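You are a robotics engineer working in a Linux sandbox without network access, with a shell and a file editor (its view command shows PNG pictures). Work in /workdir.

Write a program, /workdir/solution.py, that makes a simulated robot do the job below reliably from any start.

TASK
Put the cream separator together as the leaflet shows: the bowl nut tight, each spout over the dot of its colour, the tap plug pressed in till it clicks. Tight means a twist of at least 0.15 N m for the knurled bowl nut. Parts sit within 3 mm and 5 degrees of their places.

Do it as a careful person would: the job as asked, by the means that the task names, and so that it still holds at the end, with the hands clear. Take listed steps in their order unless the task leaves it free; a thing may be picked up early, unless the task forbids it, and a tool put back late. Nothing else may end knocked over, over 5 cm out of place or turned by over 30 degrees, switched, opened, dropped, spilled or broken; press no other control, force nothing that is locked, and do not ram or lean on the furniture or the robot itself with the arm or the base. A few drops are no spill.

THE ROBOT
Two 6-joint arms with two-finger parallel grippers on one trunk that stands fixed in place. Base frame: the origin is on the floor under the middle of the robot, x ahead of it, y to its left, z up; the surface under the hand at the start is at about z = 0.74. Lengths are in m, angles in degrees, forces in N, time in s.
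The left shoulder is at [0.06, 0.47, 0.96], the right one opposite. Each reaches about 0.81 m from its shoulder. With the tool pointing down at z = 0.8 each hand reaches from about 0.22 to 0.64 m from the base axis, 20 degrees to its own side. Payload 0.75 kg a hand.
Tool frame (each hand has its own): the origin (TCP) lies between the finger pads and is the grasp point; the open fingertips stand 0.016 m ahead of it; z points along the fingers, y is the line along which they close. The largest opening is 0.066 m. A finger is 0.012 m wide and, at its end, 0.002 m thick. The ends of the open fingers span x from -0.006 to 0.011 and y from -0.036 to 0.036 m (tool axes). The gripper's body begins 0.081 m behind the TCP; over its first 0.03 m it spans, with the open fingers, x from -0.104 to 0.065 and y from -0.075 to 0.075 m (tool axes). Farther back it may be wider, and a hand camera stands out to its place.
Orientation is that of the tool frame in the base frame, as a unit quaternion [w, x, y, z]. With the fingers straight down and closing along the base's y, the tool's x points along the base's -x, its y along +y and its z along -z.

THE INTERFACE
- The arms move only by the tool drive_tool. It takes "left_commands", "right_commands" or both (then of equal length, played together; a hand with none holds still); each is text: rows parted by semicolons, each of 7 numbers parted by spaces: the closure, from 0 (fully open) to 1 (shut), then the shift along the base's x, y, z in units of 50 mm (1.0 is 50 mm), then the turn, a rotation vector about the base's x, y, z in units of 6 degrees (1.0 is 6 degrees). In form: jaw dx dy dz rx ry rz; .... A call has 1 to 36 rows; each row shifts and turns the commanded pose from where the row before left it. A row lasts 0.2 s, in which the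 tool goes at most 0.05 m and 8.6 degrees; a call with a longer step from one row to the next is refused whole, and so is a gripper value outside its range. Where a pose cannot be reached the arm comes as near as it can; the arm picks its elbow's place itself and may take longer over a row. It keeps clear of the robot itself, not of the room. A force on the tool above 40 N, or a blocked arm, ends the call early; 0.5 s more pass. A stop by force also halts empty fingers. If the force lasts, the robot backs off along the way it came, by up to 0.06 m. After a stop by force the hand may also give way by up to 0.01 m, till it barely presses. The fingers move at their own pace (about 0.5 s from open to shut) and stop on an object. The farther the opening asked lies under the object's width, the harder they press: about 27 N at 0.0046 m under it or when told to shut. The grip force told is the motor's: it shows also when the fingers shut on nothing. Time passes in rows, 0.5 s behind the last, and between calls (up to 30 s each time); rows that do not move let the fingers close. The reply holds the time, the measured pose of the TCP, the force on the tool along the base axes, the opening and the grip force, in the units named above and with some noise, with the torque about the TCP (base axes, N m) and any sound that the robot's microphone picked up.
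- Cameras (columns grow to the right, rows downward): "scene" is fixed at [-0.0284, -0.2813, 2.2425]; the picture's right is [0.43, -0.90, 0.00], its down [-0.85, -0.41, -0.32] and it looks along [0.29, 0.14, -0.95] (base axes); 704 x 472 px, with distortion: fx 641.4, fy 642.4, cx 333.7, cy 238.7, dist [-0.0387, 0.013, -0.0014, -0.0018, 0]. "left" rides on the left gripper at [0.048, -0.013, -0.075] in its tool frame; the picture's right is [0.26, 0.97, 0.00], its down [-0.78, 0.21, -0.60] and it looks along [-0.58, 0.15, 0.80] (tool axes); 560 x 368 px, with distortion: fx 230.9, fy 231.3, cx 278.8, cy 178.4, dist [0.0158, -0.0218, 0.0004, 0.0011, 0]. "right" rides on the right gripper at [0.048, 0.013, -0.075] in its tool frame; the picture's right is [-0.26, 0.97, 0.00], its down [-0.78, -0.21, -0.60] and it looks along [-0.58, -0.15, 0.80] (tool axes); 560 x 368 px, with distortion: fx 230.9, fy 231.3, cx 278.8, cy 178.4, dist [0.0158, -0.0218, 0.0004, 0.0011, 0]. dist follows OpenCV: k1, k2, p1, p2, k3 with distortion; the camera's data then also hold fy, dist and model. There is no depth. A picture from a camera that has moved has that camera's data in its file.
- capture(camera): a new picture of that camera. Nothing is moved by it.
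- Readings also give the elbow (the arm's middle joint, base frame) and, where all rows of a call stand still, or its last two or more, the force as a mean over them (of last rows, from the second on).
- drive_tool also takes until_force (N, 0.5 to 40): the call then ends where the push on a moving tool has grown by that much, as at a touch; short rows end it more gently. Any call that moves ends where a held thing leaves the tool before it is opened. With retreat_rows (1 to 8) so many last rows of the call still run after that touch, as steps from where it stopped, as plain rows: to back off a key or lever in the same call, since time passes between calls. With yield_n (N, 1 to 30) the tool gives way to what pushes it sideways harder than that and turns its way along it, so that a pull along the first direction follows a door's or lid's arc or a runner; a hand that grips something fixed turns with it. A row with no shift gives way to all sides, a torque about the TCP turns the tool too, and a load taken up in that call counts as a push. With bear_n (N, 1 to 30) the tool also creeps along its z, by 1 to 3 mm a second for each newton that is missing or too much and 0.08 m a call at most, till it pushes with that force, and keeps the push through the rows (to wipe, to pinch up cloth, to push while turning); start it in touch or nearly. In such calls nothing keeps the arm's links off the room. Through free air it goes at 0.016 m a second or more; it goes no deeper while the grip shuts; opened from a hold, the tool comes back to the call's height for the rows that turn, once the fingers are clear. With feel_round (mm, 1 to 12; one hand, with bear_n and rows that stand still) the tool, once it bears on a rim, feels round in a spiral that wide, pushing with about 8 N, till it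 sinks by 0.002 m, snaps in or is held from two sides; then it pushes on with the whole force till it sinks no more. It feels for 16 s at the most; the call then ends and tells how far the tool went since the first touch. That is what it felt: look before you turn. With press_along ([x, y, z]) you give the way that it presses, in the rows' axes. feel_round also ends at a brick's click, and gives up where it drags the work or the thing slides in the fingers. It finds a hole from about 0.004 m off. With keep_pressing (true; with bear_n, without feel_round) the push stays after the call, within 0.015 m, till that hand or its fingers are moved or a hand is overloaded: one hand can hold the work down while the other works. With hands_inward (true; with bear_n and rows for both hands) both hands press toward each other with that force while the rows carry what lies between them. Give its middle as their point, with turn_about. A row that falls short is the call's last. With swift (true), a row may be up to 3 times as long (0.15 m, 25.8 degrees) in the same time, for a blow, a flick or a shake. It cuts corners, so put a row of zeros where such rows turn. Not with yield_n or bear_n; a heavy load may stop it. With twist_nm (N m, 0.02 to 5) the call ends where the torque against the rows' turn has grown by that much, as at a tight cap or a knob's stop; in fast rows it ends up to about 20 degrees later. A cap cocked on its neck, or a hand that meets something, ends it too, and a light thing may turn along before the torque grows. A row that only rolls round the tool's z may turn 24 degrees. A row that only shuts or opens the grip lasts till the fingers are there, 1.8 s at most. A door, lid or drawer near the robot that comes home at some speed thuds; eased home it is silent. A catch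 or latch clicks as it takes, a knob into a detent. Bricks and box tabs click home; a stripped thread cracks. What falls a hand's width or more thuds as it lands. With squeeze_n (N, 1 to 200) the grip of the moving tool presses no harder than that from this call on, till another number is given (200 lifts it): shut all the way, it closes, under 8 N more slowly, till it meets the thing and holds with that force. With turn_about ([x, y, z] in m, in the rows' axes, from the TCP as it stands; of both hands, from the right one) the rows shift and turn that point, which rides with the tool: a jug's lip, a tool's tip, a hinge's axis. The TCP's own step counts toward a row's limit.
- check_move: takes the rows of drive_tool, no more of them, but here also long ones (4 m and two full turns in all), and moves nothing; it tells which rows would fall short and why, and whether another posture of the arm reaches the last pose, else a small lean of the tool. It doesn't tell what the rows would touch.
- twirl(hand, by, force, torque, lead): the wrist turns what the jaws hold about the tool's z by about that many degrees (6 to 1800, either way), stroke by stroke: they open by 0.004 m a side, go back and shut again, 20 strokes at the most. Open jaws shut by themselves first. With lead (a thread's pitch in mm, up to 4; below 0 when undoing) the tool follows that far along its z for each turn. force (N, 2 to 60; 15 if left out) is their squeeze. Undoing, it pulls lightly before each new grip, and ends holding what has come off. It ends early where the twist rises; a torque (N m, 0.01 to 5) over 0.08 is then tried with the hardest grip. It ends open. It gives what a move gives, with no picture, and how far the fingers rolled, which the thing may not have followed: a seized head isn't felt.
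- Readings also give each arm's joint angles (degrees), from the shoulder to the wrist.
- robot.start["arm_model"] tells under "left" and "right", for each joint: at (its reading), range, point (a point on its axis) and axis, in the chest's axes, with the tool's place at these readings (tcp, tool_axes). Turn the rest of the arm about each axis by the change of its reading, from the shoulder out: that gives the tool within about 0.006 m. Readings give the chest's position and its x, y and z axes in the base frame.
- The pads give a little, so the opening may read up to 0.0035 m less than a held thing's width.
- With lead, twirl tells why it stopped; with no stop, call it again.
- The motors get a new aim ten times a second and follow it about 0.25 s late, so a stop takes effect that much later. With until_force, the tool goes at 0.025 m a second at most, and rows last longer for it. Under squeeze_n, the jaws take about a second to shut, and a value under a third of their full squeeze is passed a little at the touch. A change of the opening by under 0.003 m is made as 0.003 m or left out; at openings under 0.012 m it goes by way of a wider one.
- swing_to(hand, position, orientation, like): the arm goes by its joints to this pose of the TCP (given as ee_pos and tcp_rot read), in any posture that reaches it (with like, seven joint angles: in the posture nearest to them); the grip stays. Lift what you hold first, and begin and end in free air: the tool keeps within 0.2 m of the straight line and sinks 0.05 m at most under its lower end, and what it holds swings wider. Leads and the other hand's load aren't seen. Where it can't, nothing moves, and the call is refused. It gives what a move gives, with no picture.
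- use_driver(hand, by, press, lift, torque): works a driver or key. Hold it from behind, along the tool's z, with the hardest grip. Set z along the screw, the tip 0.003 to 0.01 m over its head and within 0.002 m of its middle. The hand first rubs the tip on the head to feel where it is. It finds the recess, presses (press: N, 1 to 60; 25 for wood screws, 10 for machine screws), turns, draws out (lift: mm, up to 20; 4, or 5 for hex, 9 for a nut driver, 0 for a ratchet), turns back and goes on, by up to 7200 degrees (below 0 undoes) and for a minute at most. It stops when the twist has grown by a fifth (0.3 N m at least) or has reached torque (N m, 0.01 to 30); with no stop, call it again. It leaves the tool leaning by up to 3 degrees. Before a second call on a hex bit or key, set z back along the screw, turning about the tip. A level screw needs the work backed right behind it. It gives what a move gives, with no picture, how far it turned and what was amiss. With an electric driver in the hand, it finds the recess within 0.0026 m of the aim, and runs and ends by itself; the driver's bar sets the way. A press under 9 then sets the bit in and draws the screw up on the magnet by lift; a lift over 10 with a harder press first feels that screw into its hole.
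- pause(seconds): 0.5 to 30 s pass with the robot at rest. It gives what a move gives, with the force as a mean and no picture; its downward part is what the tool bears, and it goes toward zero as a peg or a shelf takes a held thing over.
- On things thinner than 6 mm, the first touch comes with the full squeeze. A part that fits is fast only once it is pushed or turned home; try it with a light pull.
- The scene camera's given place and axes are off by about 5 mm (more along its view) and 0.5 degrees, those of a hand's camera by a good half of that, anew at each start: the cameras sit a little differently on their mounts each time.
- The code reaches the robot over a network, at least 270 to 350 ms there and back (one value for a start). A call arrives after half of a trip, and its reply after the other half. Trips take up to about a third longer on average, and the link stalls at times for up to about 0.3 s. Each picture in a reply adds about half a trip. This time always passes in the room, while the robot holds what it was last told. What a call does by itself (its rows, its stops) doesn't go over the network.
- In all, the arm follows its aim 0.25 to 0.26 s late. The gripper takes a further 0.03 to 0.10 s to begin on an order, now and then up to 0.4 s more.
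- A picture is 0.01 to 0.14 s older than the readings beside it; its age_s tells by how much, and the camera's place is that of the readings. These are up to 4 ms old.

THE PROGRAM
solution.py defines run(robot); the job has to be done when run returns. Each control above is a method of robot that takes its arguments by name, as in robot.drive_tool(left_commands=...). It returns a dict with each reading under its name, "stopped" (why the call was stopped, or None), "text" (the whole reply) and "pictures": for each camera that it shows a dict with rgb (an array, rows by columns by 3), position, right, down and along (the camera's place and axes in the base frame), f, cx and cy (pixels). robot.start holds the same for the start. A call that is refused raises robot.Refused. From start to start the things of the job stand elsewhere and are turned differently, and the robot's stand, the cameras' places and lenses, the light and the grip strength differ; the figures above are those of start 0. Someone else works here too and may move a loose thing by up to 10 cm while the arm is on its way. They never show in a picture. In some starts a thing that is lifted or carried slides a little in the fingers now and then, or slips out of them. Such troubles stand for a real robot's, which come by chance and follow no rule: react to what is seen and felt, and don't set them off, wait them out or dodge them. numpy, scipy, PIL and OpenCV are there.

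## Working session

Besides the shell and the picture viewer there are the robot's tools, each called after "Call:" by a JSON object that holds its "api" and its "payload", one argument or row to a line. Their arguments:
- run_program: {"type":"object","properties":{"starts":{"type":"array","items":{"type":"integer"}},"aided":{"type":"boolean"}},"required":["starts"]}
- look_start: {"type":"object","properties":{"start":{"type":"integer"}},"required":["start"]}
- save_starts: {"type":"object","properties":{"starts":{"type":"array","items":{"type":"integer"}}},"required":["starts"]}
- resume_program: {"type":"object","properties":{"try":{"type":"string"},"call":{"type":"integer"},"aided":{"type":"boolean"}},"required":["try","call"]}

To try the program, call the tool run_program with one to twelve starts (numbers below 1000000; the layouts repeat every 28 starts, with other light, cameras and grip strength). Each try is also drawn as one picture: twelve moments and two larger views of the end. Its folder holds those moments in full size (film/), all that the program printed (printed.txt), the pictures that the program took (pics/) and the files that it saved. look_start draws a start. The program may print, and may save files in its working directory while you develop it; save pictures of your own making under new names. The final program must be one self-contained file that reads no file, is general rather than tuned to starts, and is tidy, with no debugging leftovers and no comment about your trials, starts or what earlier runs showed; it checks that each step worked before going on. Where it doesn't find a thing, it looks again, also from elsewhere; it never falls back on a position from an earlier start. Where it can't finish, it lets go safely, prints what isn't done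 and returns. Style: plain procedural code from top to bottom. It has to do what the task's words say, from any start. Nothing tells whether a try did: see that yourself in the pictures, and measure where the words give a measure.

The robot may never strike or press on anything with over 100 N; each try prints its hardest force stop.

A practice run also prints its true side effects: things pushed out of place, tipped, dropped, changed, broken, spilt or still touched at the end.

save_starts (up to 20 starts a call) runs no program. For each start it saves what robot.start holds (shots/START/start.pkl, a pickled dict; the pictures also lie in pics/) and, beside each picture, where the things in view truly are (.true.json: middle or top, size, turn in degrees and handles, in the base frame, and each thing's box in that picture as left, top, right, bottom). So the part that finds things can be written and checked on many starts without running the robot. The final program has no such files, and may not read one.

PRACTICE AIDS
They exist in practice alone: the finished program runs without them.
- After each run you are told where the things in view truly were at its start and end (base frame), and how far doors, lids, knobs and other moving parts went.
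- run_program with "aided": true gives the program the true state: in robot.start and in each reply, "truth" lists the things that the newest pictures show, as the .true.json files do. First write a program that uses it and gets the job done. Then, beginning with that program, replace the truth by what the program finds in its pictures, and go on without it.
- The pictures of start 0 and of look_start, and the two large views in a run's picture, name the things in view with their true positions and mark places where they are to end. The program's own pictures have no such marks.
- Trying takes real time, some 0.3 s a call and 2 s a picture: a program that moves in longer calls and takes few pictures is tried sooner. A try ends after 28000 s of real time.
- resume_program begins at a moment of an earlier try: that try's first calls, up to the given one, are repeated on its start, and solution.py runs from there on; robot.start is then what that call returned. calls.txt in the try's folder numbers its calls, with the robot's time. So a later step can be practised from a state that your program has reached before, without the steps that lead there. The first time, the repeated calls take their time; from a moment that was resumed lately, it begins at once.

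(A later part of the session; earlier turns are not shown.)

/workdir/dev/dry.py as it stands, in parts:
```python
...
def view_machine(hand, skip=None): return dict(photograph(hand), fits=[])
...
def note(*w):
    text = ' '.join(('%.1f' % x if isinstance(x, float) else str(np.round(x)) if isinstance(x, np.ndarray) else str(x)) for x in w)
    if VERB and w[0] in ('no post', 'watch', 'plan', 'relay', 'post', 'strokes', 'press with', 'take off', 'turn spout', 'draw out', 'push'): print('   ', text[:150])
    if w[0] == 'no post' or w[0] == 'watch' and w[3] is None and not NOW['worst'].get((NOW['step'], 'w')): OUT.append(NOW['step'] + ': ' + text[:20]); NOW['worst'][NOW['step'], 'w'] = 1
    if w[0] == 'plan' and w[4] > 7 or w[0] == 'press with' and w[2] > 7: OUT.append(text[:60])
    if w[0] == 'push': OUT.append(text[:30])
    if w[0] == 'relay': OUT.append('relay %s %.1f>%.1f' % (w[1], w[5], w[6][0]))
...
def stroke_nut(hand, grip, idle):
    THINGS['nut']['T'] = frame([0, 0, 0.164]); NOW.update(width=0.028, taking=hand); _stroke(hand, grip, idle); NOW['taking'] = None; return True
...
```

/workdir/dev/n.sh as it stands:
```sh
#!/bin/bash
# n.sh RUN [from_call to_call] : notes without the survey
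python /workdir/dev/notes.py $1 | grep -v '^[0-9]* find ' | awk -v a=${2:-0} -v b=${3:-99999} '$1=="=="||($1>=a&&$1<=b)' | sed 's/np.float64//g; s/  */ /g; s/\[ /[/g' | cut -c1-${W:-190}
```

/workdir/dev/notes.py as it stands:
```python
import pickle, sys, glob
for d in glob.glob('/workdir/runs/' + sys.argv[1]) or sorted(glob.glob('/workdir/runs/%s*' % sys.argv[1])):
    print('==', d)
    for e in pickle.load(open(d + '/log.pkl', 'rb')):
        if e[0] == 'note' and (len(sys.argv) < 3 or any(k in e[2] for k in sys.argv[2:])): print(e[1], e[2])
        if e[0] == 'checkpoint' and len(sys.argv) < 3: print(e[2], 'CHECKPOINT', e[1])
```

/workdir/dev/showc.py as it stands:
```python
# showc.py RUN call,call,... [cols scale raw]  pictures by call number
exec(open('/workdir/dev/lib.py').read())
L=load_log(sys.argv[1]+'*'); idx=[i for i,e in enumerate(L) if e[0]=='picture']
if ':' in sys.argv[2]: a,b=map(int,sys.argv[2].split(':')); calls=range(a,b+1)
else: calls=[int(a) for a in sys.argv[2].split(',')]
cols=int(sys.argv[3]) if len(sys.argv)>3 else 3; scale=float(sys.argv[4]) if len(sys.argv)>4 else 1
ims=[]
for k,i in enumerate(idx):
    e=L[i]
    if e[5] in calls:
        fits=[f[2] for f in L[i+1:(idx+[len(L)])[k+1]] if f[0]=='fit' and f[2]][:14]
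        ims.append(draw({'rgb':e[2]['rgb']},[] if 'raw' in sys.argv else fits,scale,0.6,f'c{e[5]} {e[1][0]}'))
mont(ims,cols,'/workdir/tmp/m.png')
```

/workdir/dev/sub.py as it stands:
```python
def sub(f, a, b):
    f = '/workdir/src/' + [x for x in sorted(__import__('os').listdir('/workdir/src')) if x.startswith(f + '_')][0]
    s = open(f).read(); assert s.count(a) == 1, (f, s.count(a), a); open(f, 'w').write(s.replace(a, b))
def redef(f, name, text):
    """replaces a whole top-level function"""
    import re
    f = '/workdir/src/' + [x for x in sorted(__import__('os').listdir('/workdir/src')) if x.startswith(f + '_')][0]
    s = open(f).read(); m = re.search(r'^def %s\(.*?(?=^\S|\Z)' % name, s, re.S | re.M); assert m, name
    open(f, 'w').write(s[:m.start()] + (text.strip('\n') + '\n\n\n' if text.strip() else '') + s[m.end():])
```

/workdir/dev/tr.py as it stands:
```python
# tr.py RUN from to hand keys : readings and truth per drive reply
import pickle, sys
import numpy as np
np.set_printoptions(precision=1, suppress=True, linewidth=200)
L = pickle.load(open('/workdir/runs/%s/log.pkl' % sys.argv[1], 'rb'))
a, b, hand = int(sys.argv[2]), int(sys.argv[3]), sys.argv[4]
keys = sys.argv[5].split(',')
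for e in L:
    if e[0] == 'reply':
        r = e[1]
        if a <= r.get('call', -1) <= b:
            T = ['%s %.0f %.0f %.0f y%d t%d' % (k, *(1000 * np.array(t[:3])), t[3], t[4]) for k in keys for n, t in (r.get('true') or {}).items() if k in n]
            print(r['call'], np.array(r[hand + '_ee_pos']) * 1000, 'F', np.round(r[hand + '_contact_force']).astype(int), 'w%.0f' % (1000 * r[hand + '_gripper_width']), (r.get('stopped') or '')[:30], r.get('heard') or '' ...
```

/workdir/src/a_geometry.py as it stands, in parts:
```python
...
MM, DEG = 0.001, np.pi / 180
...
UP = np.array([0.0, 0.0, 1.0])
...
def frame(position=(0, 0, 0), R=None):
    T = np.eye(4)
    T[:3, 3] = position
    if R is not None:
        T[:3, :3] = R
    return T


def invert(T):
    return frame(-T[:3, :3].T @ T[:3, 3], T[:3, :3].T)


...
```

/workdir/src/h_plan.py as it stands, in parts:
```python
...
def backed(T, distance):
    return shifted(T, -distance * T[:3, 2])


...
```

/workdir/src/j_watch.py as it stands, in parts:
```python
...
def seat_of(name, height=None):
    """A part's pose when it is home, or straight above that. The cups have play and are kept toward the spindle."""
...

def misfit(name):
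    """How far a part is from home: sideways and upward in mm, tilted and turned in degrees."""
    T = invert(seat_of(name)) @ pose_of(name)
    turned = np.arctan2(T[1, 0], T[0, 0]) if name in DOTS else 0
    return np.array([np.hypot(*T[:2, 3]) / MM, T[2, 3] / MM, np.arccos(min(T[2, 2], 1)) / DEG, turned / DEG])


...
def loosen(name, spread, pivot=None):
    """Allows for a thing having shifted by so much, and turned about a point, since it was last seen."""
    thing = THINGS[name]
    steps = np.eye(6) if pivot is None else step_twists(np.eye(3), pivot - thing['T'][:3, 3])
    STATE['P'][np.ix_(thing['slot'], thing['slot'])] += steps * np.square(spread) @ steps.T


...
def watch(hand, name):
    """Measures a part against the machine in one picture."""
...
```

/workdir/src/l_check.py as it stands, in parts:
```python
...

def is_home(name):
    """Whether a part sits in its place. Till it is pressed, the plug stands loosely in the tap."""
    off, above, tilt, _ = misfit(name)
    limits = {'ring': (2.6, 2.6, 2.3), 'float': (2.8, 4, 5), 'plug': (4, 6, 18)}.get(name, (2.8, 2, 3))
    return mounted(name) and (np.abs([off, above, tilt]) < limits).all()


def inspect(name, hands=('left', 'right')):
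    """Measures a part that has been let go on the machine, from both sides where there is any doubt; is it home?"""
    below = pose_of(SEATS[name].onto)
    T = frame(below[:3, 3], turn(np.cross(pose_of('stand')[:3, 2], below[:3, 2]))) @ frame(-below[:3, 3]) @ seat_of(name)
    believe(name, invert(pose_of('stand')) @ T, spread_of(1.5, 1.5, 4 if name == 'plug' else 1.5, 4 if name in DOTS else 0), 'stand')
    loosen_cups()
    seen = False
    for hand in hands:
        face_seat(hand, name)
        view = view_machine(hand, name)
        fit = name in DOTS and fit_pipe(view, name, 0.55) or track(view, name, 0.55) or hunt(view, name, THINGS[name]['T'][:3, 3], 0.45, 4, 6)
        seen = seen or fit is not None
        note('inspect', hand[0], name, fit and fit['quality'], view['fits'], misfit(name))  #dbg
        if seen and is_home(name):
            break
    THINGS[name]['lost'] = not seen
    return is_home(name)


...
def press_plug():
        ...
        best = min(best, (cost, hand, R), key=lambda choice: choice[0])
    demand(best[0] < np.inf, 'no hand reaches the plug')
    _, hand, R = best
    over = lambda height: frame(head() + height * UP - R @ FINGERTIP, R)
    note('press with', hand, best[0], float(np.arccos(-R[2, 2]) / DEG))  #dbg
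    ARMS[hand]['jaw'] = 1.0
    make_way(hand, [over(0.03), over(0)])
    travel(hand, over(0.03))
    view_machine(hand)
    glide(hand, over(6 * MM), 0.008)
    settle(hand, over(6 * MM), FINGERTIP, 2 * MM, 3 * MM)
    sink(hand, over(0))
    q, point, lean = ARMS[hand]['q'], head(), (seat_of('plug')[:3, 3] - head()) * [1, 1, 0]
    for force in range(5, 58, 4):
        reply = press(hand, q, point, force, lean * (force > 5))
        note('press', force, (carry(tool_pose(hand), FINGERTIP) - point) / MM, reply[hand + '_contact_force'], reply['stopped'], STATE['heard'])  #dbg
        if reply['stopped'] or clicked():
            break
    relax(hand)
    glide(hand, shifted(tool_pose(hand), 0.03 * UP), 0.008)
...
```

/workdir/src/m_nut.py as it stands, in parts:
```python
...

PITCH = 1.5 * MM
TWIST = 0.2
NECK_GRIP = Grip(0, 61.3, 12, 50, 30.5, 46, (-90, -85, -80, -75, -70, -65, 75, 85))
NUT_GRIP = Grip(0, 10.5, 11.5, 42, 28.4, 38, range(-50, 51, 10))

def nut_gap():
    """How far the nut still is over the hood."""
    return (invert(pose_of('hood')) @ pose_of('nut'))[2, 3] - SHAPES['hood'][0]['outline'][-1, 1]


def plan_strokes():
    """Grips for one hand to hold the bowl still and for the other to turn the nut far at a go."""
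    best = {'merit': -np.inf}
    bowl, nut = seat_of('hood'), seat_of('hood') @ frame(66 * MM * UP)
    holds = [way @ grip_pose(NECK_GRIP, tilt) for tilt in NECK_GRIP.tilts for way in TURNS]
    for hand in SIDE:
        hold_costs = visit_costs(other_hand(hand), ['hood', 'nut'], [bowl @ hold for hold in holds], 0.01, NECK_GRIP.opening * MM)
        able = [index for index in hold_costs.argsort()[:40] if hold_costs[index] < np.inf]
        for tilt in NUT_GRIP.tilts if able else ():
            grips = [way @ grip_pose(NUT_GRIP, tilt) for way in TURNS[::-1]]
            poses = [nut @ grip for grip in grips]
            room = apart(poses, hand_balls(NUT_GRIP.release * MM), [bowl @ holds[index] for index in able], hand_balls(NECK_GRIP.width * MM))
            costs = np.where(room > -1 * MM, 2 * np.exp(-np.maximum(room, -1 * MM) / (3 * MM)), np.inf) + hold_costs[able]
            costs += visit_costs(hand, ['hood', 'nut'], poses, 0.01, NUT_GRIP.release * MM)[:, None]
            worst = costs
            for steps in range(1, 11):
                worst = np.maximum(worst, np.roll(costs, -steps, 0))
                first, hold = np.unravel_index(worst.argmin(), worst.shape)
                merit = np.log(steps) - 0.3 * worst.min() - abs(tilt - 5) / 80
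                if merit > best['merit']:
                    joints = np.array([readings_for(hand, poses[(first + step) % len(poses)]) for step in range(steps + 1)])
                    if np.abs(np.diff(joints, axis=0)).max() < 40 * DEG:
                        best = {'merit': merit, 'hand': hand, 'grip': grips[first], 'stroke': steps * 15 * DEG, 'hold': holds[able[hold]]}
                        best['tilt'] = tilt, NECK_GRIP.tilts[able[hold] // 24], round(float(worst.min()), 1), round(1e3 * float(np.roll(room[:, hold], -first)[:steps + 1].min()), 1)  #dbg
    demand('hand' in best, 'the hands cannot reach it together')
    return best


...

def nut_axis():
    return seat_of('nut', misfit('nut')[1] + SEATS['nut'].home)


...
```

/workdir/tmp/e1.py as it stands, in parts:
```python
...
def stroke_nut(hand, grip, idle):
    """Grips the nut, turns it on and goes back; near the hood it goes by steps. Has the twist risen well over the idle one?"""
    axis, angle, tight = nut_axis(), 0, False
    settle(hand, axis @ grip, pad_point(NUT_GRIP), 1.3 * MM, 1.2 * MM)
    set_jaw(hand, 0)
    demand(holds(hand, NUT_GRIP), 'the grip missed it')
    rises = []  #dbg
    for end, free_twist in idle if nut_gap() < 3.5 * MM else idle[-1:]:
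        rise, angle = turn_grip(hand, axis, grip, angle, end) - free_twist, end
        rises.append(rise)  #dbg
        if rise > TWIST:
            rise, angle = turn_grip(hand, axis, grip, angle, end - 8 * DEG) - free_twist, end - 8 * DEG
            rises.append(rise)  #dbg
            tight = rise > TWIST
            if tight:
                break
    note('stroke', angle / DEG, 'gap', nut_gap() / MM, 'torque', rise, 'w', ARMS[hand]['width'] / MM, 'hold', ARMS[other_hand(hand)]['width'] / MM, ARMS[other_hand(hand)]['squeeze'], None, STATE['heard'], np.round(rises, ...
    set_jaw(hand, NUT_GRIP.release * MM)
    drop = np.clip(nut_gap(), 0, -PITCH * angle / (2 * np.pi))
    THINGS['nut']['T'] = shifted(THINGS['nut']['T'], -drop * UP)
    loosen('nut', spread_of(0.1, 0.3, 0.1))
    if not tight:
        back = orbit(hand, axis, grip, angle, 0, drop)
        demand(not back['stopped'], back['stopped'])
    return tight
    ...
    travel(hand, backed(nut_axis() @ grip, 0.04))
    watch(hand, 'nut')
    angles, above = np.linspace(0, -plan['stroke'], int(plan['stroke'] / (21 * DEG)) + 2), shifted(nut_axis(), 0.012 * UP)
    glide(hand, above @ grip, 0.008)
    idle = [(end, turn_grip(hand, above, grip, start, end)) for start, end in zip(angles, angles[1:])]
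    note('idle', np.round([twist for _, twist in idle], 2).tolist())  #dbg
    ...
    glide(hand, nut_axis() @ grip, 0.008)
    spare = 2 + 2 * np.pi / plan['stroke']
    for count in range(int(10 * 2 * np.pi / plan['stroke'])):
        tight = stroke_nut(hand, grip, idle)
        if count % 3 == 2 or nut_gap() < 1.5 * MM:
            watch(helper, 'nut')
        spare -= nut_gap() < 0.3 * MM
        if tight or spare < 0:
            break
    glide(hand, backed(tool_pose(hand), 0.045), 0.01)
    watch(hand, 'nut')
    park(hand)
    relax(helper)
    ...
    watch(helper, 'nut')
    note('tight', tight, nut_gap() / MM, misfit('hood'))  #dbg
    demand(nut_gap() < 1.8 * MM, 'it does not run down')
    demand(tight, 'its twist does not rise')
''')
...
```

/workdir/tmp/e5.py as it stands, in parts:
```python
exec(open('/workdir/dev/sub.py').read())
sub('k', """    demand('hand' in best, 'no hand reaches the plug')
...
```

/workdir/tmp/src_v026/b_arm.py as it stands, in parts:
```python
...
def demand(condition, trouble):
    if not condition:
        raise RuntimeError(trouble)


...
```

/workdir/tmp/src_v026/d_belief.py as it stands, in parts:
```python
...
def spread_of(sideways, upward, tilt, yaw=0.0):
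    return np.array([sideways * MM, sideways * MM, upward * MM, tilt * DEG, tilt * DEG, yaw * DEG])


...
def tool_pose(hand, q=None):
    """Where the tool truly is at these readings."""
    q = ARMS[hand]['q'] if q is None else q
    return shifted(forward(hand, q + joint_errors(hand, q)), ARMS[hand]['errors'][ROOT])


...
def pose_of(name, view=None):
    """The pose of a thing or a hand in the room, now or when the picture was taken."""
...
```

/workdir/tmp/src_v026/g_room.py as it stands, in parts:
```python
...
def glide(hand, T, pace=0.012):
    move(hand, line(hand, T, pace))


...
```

```bash
cd /workdir; export OMP_NUM_THREADS=1; cat > tmp/e6.py <<'E'
exec(open('/workdir/dev/sub.py').read())
sub('l', '''def is_home(name):
    """Whether a part sits in its place. Till it is pressed, the plug stands loosely in the tap."""
    off, above, tilt, _ = misfit(name)
''', '''def is_home(name, height):
    """Whether a part sits in its place. Till it is pressed, the plug stands loosely in the tap."""
    off, above, tilt, _ = misfit(name, height)
''')
sub('l', "def inspect(name, hands=('left', 'right')):", "def inspect(name, hands=('left', 'right'), height=None):")
sub('l', "@ frame(-below[:3, 3]) @ seat_of(name)", "@ frame(-below[:3, 3]) @ seat_of(name, height)")
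sub('l', "if seen and is_home(name):", "if seen and is_home(name, height):")
sub('l', "    return is_home(name)\n", "    return is_home(name, height)\n")
sub('j', "def misfit(name):", "def misfit(name, height=None):")
sub('j', "T = invert(seat_of(name)) @ pose_of(name)", "T = invert(seat_of(name, height)) @ pose_of(name)")
sub('m', "PITCH = 1.5 * MM\n", "PITCH = 1.5 * MM\nHOOD_TOP = 164\n")
redef('m', 'nut_gap', '''def nut_gap():
    """How far the nut still is over the hood."""
    return misfit('nut', HOOD_TOP)[1] * MM
''')
redef('m', 'nut_axis', '''def nut_axis():
    return seat_of('nut', HOOD_TOP + nut_gap() / MM)
''')
sub('m', "seat_of('hood'), seat_of('hood') @ frame(66 * MM * UP)", "seat_of('hood'), seat_of('nut', HOOD_TOP)")
sub('m', """    watch(hand, 'nut')
    glide(hand, backed(seat_of('hood') @ hold, 0.025), 0.008)
    watch(hand, 'nut')
""", """    view_machine(hand)
    glide(hand, backed(seat_of('hood') @ hold, 0.025), 0.008)
    view_machine(hand)
""")
sub('m', "    loosen('nut', spread_of(0.1, 0.3, 0.1))\n", "")
sub('m', """    watch(hand, 'nut')
    angles""", """    view_machine(hand, 'nut')
    angles""")
sub('m', """    spare = 2 + 2 * np.pi / plan['stroke']
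    for count in range(int(10 * 2 * np.pi / plan['stroke'])):
        tight = stroke_nut(hand, grip, idle)
        if count % 3 == 2 or nut_gap() < 1.5 * MM:
            watch(helper, 'nut')
        spare -= nut_gap() < 0.3 * MM
        if tight or spare < 0:
            break
    glide(hand, backed(tool_pose(hand), 0.045), 0.01)
    watch(hand, 'nut')
""", """    turns = max(nut_gap(), 0) / PITCH + 2
    tight = any(stroke_nut(hand, grip, idle) for _ in range(int(turns * 2 * np.pi / plan['stroke'])))
    glide(hand, backed(tool_pose(hand), 0.045), 0.01)
""")
sub('m', """    watch(helper, 'nut')
    note('tight', tight, nut_gap() / MM, misfit('hood'))  #dbg
    demand(nut_gap() < 1.8 * MM, 'it does not run down')
""", """    note('tight', tight, nut_gap() / MM, misfit('hood'))  #dbg
    demand(inspect('nut', (helper, hand), HOOD_TOP), 'it does not run down')
""")
E
python tmp/e6.py; for r in runs/027_start*; do echo -n "${r:14} "; W=200 dev/n.sh ${r:5} | grep -E '^[0-9]+ stroke ' | awk '{printf "%s ", $5; l=$0} END {print "|", substr(l,index(l,"["))}' | cut -c50-; done; echo; W=170 dev/n.sh 027_start33 | sed -n '/DONE tighten/,$p' | grep -v -E 'watch|pipe|turned|sight|down to|take look|closed|post' | head -50
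```

```text
28  4.02 3.40 2.36 1.73 1.10 1.44 | [0.41, 0.5]
32  2.81 2.18 1.55 0.93 0.30 | [0.09, 0.05, 0.05, 0.19, 0.35, 0.27]
33  2.63 2.00 1.38 0.76 0.89 0.44 0.14 | [0.28, 0.33]
36  2.57 1.94 1.32 0.70 0.07 | [0.03, 0.06, 0.01, 0.02, -0.01, 0.14, 0.23, 0.32]
38  4.01 3.38 2.57 1.95 1.45 0.87 | [0.06, 0.04, 0.07, 0.21, 0.24]
41  2.96 2.33 1.70 1.07 0.44 | [0.04, 0.03, 0.13, 0.06, 0.18, 0.36, 0.42]
46  3.41 2.79 2.12 1.79 0.74 0.32 | [0.03, 0.01, 0.26, 0.37]
51  2.64 2.07 1.35 0.88 0.43 -0.23 -0.71 | [0.25, 0.24]
52  3.19 2.56 1.93 1.31 0.68 | [0.02, 0.03, 0.11, 0.15, 0.22, 0.36]
53  2.62 1.99 1.37 0.74 0.11 -0.00 -0.00 2.64 3.32 | [0.45, 0.35]
54  4.37 3.87 3.35 2.85 2.35 1.82 1.26 0.86 0.23 | [0.12, 0.44, 0.44]
55  3.06 2.44 1.64 1.04 0.36 | [0.06, 0.08, 0.08, 0.02, 0.07, 0.07, 0.2, 0.2]

310 DONE tighten the nut 
310 CHECKPOINT 4 tighten the nut
310 shove option 1 [1. 0.3] 0.04 left 21.46 17.55
310 push left 21.46 [41.5 11.1 0. ] [28.2 -71.2 -64.3]
318 search plug left [380. 100. 1000.]
318 plug score 0.89 [567.5 -102.5 756.7] [-1. 0. 0.1]
318 found plug [608.4 -102.5 753.3]
318 DONE bring the plug within reach 
318 CHECKPOINT 5 bring the plug within reach
318 plan blue spout right 25 1.33
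342 inspect l blue spout 0.69 [0.71, None, 0.62] [1.5 0. 0.6 0.2]
342 DONE fit the blue spout [('skim milk ', [0.436, -0.124], [0.829, 0.887], 125.0, 0)]
342 CHECKPOINT 6 fit the blue spout
343 DONE set the spouts over their dots 
343 CHECKPOINT 7 set the spouts over their dots
343 plan yellow spout right 15 0.81
369 inspect l yellow spout 0.74 [None, 0.8] [0.9 -0.2 0.7 0.8]
369 DONE fit the yellow spout [('skim milk ', [0.436, -0.124], [0.829, 0.887], 125.0, 0), ('cream spou', [0.436, -0.177], [0.879, 0.921], -125.0, 0)]
369 CHECKPOINT 8 fit the yellow spout
373 DONE set the spouts over their dots 
373 CHECKPOINT 9 set the spouts over their dots
373 plan chamber right 25 0.44
375 TROUBLE fit_part ('chamber',) a part is no longer where it was 
380 inspect l yellow spout 0.66 [0.71, 0.74] [1.3 0.3 0.4 0.2]
382 search chamber right [580. -420. 1000.]
382 found chamber [534.9 -397.6 740.5]
382 plan chamber right 25 0.45
402 inspect l chamber 0.66 [None, 0.8, 0.84] [0.5 -0.2 0.8 0. ]
402 DONE fit the chamber [('skim milk ', [0.436, -0.124], [0.829, 0.887], 125.0, 0), ('cream spou', [0.437, -0.176], [0.879, 0.921], -125.0, 0), ('float cham', [0.455, -0
402 CHECKPOINT 10 fit the chamber
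402 relay float left 25 21 1.06 ((0.7442431174081938), 'r', 15) [290. -80. 740.]
418 plan float right 15 0.74
441 inspect l float 0.84 [None, 0.86, 0.83, 0.72] [0.6 1.2 2. 0. ]
441 DONE fit the float [('float cham', [0.455, -0.149], [0.913, 0.959], 19.0, 0), ('milk float', [0.455, -0.149], [0.924, 0.95], 9.0, 0)]
441 CHECKPOINT 11 fit the float
441 plan tank right 25 0.47
461 inspect l tank 0.77 [None, None, 0.84, None, None] [1.7 -0.2 0.3 0. ]
461 DONE fit the tank [('skim milk ', [0.436, -0.124], [0.829, 0.887], 125.0, 0), ('cream spou', [0.437, -0.176], [0.879, 0.921], -125.0, 0), ('milk tank', [0.456, -0.148
461 CHECKPOINT 12 fit the tank
461 TROUBLE fit_part ('plug',) no hand can bring it home 
466 inspect l tank 0.76 [None, None, 0.84, None, None] [1.6 -0.1 0.4 0. ]
466 TROUBLE fit_part ('plug',) no hand can bring it home 
471 inspect l tank 0.74 [None, None, 0.85, None, None] [1.4 -0.1 0.4 0. ]
471 TROUBLE fit_part ('plug',) no hand can bring it home 
473 CRASH Traceback (most recent call last):
```

```bash
cd /workdir; W=190 dev/n.sh 027_start55 | sed -n '/plan plug/,$p' | head -70
```

```text
421 plan plug right 50 0.63
423 plug ways [0.69, 0.51]
423 take look plug 0.66 [-0.1 -1.7 0.2 -2.4 1.4 -1.5]
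425 plug ways [0.67, 0.47]
425 take look plug 0.67 [0.2 0.7 0.6 -0.3 0.2 0.1]
427 closed [0.2 -0.4 -0. ] after [0.8 -0.1 0.3] width 22.60 31.90
429 sight plug 0.85 moved [0.2 -0.6 0. -0.6 0.5 -0.9] [None, None, None, None, None, None] w 22.60
431 sight plug 0.76 moved [-0. 0.1 0. -0.5 -0. -0.4] [None, None, None, None, None, 0.95] w 22.60
432 watch l plug 0.46 [None, None, 0.78, None, None, 0.7] [1.2 87.6 0.1 0. ] [1.2 88.2 0.1 0. ]
435 sight plug 0.76 moved [0.1 0.2 -0. -0.4 0.2 -0.1] [None, None, None, None, None, 0.84] w 22.60
436 watch l plug 0.45 [None, None, 0.79, None, None, 0.66] [1. 17.2 0.6 0. ] [1.2 17.3 0.5 0. ]
437 down to 10.00 [0.1 0.9 11.5] [2.3, -1.5, 8.0]
438 down to 3.50 [-0.1 0.3 4.5] [0.6, 1.6, 4.6]
439 watch l plug 0.50 [None, None, 0.81, None, None, 0.59] [0.3 4.5 0.5 0. ] [0.7 5.7 1. 0. ]
442 inspect l plug 0.79 [None, None, 0.8, 0.55, None, 0.67] [1.4 -0.4 7.7 0. ]
442 DONE fit the plug [('milk tank', [0.406, -0.15], [0.951, 1.031], -115.0, 0), ('tap plug', [0.406, -0.15], [0.964, 1.046], -112.0, 0)]
442 CHECKPOINT 13 fit the plug
443 inspect l plug 0.71 [None, None, 0.82, 0.6, None, 0.68] [1.7 -0.3 7.5 0. ]
443 press with right 0.59 20.00
448 press 5 [-2.2 -1.4 -2.8] [-3.5, -3.5, -3.0] None 
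449 press 9 [-7.9 -0.8 -8.8] [6.5, 1.2, 3.5] None 
450 press 13 [-9.8 -0.5 -9.3] [2.1, -1.0, 1.5] None 
451 press 17 [-10.8 -1.4 -10.3] [5.3, -1.8, 4.0] None 
452 press 21 [-14.5 -1.7 -12.3] [-2.9, -6.2, -0.3] None 
453 press 25 [-15. -1.5 -17.9] [3.4, 0.3, 3.8] None 
454 press 29 [-16.1 -1.3 -18.2] [2.5, -0.5, 4.9] None 
455 press 33 [-19.7 -2.5 -25.6] [-3.8, -4.9, -2.8] None 
456 press 37 [-20.9 -3.3 -29. ] [4.9, 1.7, 2.7] None 
457 press 41 [-25.1 -3.8 -34.6] [-4.8, -5.2, -3.3] None 
458 press 45 [-25.6 -3.3 -38.9] [-1.8, -3.3, -2.4] None 
459 press 49 [-27.6 -3.3 -41. ] [-4.3, -5.7, -3.9] None 
460 press 53 [-28.7 -4.3 -44.2] [-7.1, -7.8, -6.7] None 
461 press 57 [-31. -4.4 -48.2] [-5.9, -5.8, -6.1] None 
463 TROUBLE press_plug () the plug does not click 
469 post left 1 5
471 inspect l tank 0.69 [None, None, 0.62, None, None, None] [2.5 3.7 12.2 0. ]
471 post right 6 11
473 inspect r tank 0.70 [None, None, 0.57, None, None, None] [1.8 4.4 12.1 0. ]
473 post left 37 11
475 pipe l blue spout -36.00 0.81 (0.55, 53, 7.1)
475 pipe l blue spout 0.00 0.81 (0.56, 53, 4.2)
475 inspect l blue spout 0.56 [0.46, 0.82, 0.69, None, 0.57, None] [0.3 -0.6 0.4 -12.6]
475 post left 18 11
478 pipe l yellow spout 0.00 0.31 (0.56, 31, 9.3)
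478 inspect l yellow spout 0.56 [None, 0.48, None, None, 0.49, None] [1.3 -0.1 1. -1.3]
479 inspect l chamber 0.60 [None, 0.5, 0.53, None, 0.55, None] [10.4 8.1 12.2 0. ]
479 post right 18 6
481 inspect r chamber 0.64 [None, 0.58, 0.54, None, 0.74, None] [16.4 7.5 12. 0. ]
481 MEND from chamber
482 inspect l tank 0.57 [None, 0.52, 0.52, None, None, None] [15.2 2.1 13.4 0. ]
482 post right 12 14
484 inspect r tank 0.84 [None, None, None, None, None, None] [14.3 -2.3 12.2 0. ]
484 take off tank right 0.52
487 take look tank 0.79 [0.9 -0. -0.1 0.1 -0.6 -1.9]
489 take look tank 0.78 [-0.1 0.1 -0. 0. -0. -0.2]
492 closed [0. 0.1 1.5] after [-0.1 0.4 2.3] width 2.20 32.10
494 sight tank 0.70 moved [1.2 0.4 -1.1 0.3 4.9 0.6] [None, None, None, None, None] w 2.20
495 TROUBLE press_plug () stopped in row 6 (right hand): the held thing left the tool; the commanded pose is now the measured one 
501 post left 2 7
503 pipe l blue spout 64.00 0.60 (0.72, 11, 1.6)
503 pipe l blue spout 0.00 0.60 (0.47, 76, 8.3)
503 inspect l blue spout None [0.63, 0.49, None, None] [0.8 -1.2 1.1 -11.3]
503 post right 3 6
505 pipe r blue spout 80.00 0.81 (0.84, 66, 53.9)
505 turned blue spout [0.4 -0.8 0.5 67.7]
505 inspect r blue spout 0.84 [0.64, 0.53, None, None] [0.4 -0.8 0.5 67.7]
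506 pipe l yellow spout 0.00 0.12 (0.56, 12, 5.7)
506 inspect l yellow spout 0.56 [0.62, 0.69, None, None] [1.1 0.2 0.7 -3.3]
506 post left 2 8
508 inspect l chamber 0.63 [None, 0.71, 0.69, 0.77] [0.4 0.7 0.2 0. ]
```

```bash
cd /workdir; export OMP_NUM_THREADS=1; python dev/showc.py 027_start55 439,442,445,446 2 1.2; for r in runs/027_start*; do echo "${r:14}"; W=200 dev/n.sh ${r:5} | grep -E 'inspect . plug|press [0-9]+ |DONE fit the plug' | sed -E 's/\[(None|0\.[0-9]+), [^]]*\]//; s/DONE fit the plug.*tap plug/T/; s/press ([0-9]+) (\[[^]]*\]) \[[^]]*\] None/\1\2/' | cut -d' ' -f2- | cut -c1-70 | head -12 | tr '\n' ';' ; echo; done
```

```text
28
inspect l plug 0.61  [1.8 -0.8 3.3 0. ];DONE fit the plug [('milk tank', , [0.951, 1.031], 155.0, 0)];inspect l plug 0.62  [1.8 -0.7 2.9 0. ];5[0.1 -1.5 1. ] ;9[-1.5 -0.5 1.1] ;13[-1.8 0.2 1.2] ;17[-0.7 -0.4 -0. ] snap;
32
inspect r plug 0.77  [1.7 0.5 2.1 0. ];DONE fit the plug [('milk tank', , [0.951, 1.031], -107.0, 0)];inspect l plug 0.64  [1.5 0.3 1.9 0. ];5[0.3 -1.4 -2.4] ;9[-0.8 -2.5 -2.8] ;13[-1.2 -3.1 -3. ] ;17[-1.2 -3.2 -3.9] snap;
33

36
inspect l plug 0.80  [0.8 -0.2 6.4 0. ];T', [0.455, -0.15], [0.964, 1.046], -128.0, 0)];inspect l plug 0.75  [0.4 0.3 4.2 0. ];5[-0.9 -0.5 -0.4] ;9[-1.9 -0.3 -1.3] snap;
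38
inspect l plug 0.57  [1.5 -0.4 2.9 0. ];T', [0.406, -0.102], [0.964, 1.046], -124.0, 0)];inspect l plug 0.58  [1.5 -0.3 2.5 0. ];5[-3.1 -0.1 -1.7] ;9[-4.8 0.1 -1.8] ;13[-5.4 0.5 -1.9] ;17[-5.9 -0.2 -2.5] ;21[-6.5 -0.1 -2.6] ;25[-5.9 -1.1 -2.6] snap;
41
inspect l plug 0.81  [1.2 1.3 1.2 0. ];T', [0.407, -0.05], [0.964, 1.046], -141.0, 0)];inspect l plug 0.81  [1. 1.2 1.2 0. ];5[-2. -0.1 -1. ] ;9[-3. -1.1 -0.7] ;13[-3.4 -1.3 -1.1] ;17[-4.4 -1.3 -1.6] ;21[-4.8 -2. -1.7] ;25[-4.9 -2. -1.4] ;29[-4.8 -3.2 -1.5] ;33[-5.1 -3.6 -1.3] ;37[-5.2 -3.7 -1.3] ;
46
inspect r plug 0.61  [1.3 -0. 1.7 0. ];T', [0.405, 0.101], [0.964, 1.046], -85.0, 0)];inspect l plug 0.72  [2. 0. 1.2 0. ];5[-1.2 1.4 -0.4] ;9[-1.3 1.4 -0.7] ;13[-1.4 2.2 -0.9] ;17[-1.8 2.4 -1.7] snap;
51
inspect l plug 0.64  [0.3 0.6 4.3 0. ];T', [0.503, -0.101], [0.964, 1.046], -4.0, 0)];inspect l plug 0.66  [0.7 0.4 4.3 0. ];5[-2.6 -0.3 -1.5] ;9[-4.1 -0.3 -1.4] ;13[-3.8 -1.5 -1.8] snap;
52
inspect l plug 0.73  [1.6 -1.3 3.4 0. ];DONE fit the plug [('milk tank', , [0.951, 1.031], -40.0, 0)];inspect l plug 0.68  [1.6 -0.9 2.8 0. ];press 5 [-1.3 -0.9 -1.5]  None ;9[-1. -2.2 -1.6] ;13[-1.7 -3.8 -2.2] ;17[-1. -4.5 -1.9] ;21[-2. -3.8 -2. ] snap;
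53

54
inspect l plug 0.75  [1.1 0.4 1.8 0. ];T', [0.456, -0.05], [0.964, 1.046], -124.0, 0)];inspect l plug 0.75  [0.6 0. 2.3 0. ];5[-2. -0.5 -1.7] ;9[-2.6 -1. -2.1] ;13[-3.3 -0.8 -2.7] snap;
55
inspect l plug 0.79  [1.4 -0.4 7.7 0. ];T', [0.406, -0.15], [0.964, 1.046], -112.0, 0)];inspect l plug 0.71  [1.7 -0.3 7.5 0. ];5[-2.2 -1.4 -2.8] ;9[-7.9 -0.8 -8.8] ;13[-9.8 -0.5 -9.3] ;17[-10.8 -1.4 -10.3] ;21[-14.5 -1.7 -12.3] ;25[-15. -1.5 -17.9] ;29[-16.1 -1.3 -18.2] ;33[-19.7 -2.5 -25.6] ;37[-20.9 -3.3 -29. ] ;
```

View /workdir/tmp/m.png

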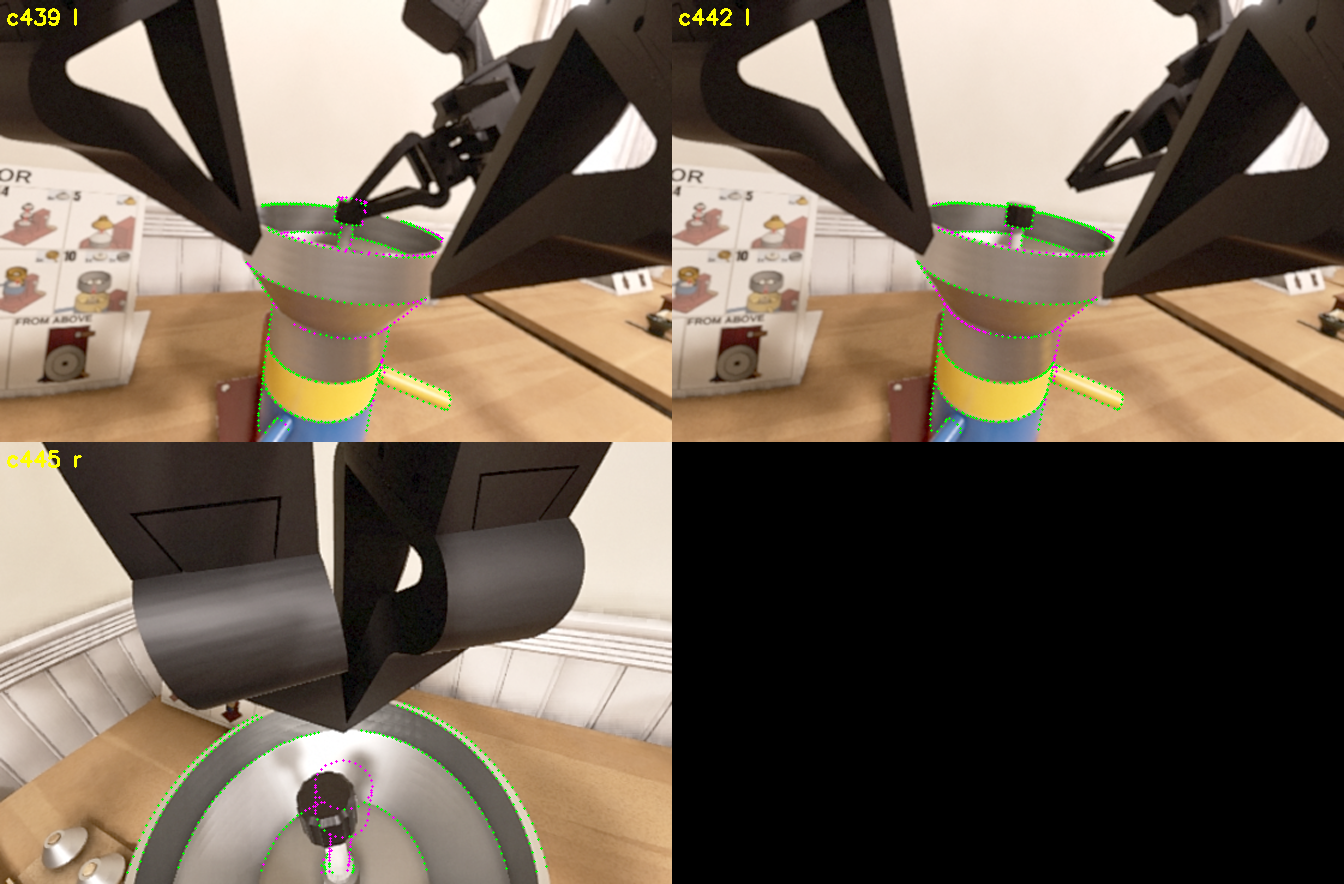

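```bash
cd /workdir; export OMP_NUM_THREADS=1; W=150 dev/n.sh 027_start41 | grep -E '^[0-9]+ press' | tail -8;  echo; W=150 dev/n.sh 027_start41 | sed -n '/plan nut/,/DONE fit the nut/p' | tail -16; python dev/tr.py 027_start41 108 130 left nut,hood | cut -c1-150 | head -8; echo; W=150 dev/n.sh 027_start36 | sed -n '/plan base/,/TROUBLE/p' | head -30
```

```text
447 press 17 [-4.4 -1.3 -1.6] [-2.1, -3.2, 6.6] None 
448 press 21 [-4.8 -2. -1.7] [-0.1, -1.2, 10.2] None 
449 press 25 [-4.9 -2. -1.4] [-1.0, -2.4, 10.3] None 
450 press 29 [-4.8 -3.2 -1.5] [2.5, 1.0, 15.4] None 
451 press 33 [-5.1 -3.6 -1.3] [10.5, 10.6, 25.8] None 
452 press 37 [-5.2 -3.7 -1.3] [5.1, 3.4, 22.7] None 
453 press 41 [-6. -4.1 -1.3] [14.7, 14.8, 33.3] None 
454 press 45 [-7.1 -4.2 -1.5] [-4.2, -5.9, -4.0] stopped in row 4 (right hand): the force on the tool passed its limit at 43 N (the readings are from 

122 inspect l nut 0.67 [0.61, None, 0.79] [2.4 -0.9 4.1 0. ]
123 inspect r nut 0.68 [0.61, None, 0.67] [3. 0.9 5.7 0. ]
123 plan nut right 30 0.54
126 take look nut 0.61 [0.6 -0.1 -0.2 -0.4 -0.3 -0. ]
128 take look nut 0.68 [0.8 0.6 -0.1 -0.1 -0.8 -0. ]
130 closed [-1.1 -0.3 -1. ] after [-1.5 -0.5 -1.2] width 25.80 33.10
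132 sight nut 0.84 moved [-0.4 -0.5 0.5 2.8 -0.8 1.6] [None, None, None] w 25.80
134 sight nut 0.80 moved [0.1 -0.1 -0.3 -0.1 -0.1 0. ] [None, None, 0.53] w 25.80
134 post left 4 5
136 watch l nut 0.78 [0.65, None, None] [1.4 20.9 0.3 0. ] [1.9 21.9 0.1 0. ]
138 sight nut 0.78 moved [-0.2 -0. 0.2 0.1 -0.2 -0.1] [None, None, None] w 25.80
139 watch l nut 0.74 [0.66, None, None] [0.7 7.2 0.1 0. ] [0.5 7. 0.1 0. ]
140 down to 3.20 [-0.7 -0. 2.5] [-0.3, 0.9, 4.7]
141 watch l nut 0.79 [0.64, None, None] [0.7 2.5 0.1 0. ] [0.6 2.5 0.2 0. ]
144 inspect l nut 0.89 [0.67, None, 0.47] [0.9 -0.7 0.2 0. ]
144 DONE fit the nut [('knurled bo', [0.405, -0.05], [0.913, 0.926], -157.0, 0)]
109 [406.3 -40.6 933.8] F [-12  18  -4] w28   | nut 405 -48 921 y-159 t1; hood 404 -49 838 y52 t0
111 [404.5 -42.  928.9] F [0 0 4] w28   | nut 402 -49 915 y-158 t2; hood 404 -49 838 y52 t0
113 [404.4 -42.  928. ] F [-5  6  1] w42   | nut 402 -49 910 y-156 t10; hood 404 -49 838 y52 t0
114 [393.5 -22.1 973.8] F [ 10 -17   1] w42   | nut 402 -49 910 y-156 t10; hood 404 -49 838 y52 t0
116 [ 361.3   10.  1020.1] F [ 10 -15   2] w66   | nut 402 -49 910 y-156 t10; hood 404 -49 838 y52 t0
120 [ 360.8   10.4 1020.2] F [ 5 -5  0] w66   | nut 402 -49 910 y-156 t10; hood 404 -49 838 y52 t0
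121 [ 360.7   10.4 1020.3] F [ 4 -4  1] w66   | nut 402 -49 910 y-156 t10; hood 404 -49 838 y52 t0
124 [ 347.   455.  1028.5] F [10 -2  3] w66   | nut 402 -49 910 y-156 t10; hood 404 -49 838 y52 t0

26 plan base right 40 1.34
28 take look base 0.77 [-1.8 0. -0.1 0.1 0.1 -0. ]
30 take look base 0.76 [-0. 0. 0.1 0. 0.1 -0. ]
32 closed [0.9 0.8 0.5] after [0.1 1.1 0.4] width 15.10 30.80
34 sight base 0.78 moved [-0. 0.1 -0.4 -0.5 -0.1 -0.3] [None] w 15.10
36 sight base 0.71 moved [0.1 0.1 -0.1 -0. 0.1 -0. ] [None] w 15.10
36 post left 22 7
38 watch l base 0.67 [0.67] [3.8 38.2 1.1 0. ] [3.3 38.6 1. 0. ]
40 sight base 0.74 moved [0. -0. -0. -0.1 0.1 -0. ] [None] w 15.10
41 watch l base 0.66 [0.7] [0.5 32.5 0.1 0. ] [0.5 32.3 0.1 0. ]
42 down to 20.00 [0.1 0.3 24.2] [-1.0, 0.7, 3.5]
43 watch l base 0.68 [0.72] [0.4 24.2 0.3 0. ] [0.6 24.4 0.5 0. ]
45 watch l base 0.70 [0.72] [1.4 29.7 0.1 0. ] [1.3 29.7 0. 0. ]
46 down to 20.00 [0.3 1.3 24.6] [0.9, 1.4, 4.0]
47 watch l base 0.67 [0.71] [1.3 24.6 0.5 0. ] [1.3 24.4 0.6 0. ]
49 watch l base 0.71 [0.72] [1.7 28.6 0.1 0. ] [1.7 29.1 0.1 0. ]
50 down to 20.00 [0.7 0.1 24. ] [-1.9, -2.0, 2.2]
51 watch l base 0.68 [0.71] [0.8 24. 0.4 0. ] [0.8 23.9 0.5 0. ]
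53 sight base 0.73 moved [0.1 -0.2 -0.2 -0.1 0.4 0. ] [None] w 15.10
54 watch l base 0.65 [0.71] [1.6 29.8 0.3 0. ] [1.5 29.8 0.2 0. ]
55 down to 20.00 [-0.6 0.9 23.6] [0.3, 0.1, 3.5]
56 watch l base 0.66 [0.71] [1. 23.7 0.3 0. ] [1. 23.7 0.5 0. ]
58 watch l base 0.71 [0.72] [1.2 28. 0.1 0. ] [1.2 28.1 0.1 0. ]
59 down to 20.00 [1. -0.1 23.9] [0.5, 1.5, 3.1]
60 watch l base 0.71 [0.74] [1. 23.9 0.5 0. ] [0.9 23.7 0.5 0. ]
62 watch l base 0.73 [0.72] [0.8 28.4 0.2 0. ] [0.9 28.5 0.3 0. ]
63 down to 20.00 [-0.1 0.6 24.3] [0.3, 1.0, 3.8]
64 watch l base 0.66 [0.72] [0.6 24.3 0.4 0. ] [0.6 24.1 0.4 0. ]
66 sight base 0.72 moved [0.1 -0.2 -0.2 -0. 0.3 0. ] [None] w 15.10
67 watch l base 0.67 [0.7] [1.7 29. 0.6 0. ] [1.7 29.3 0.6 0. ]
```

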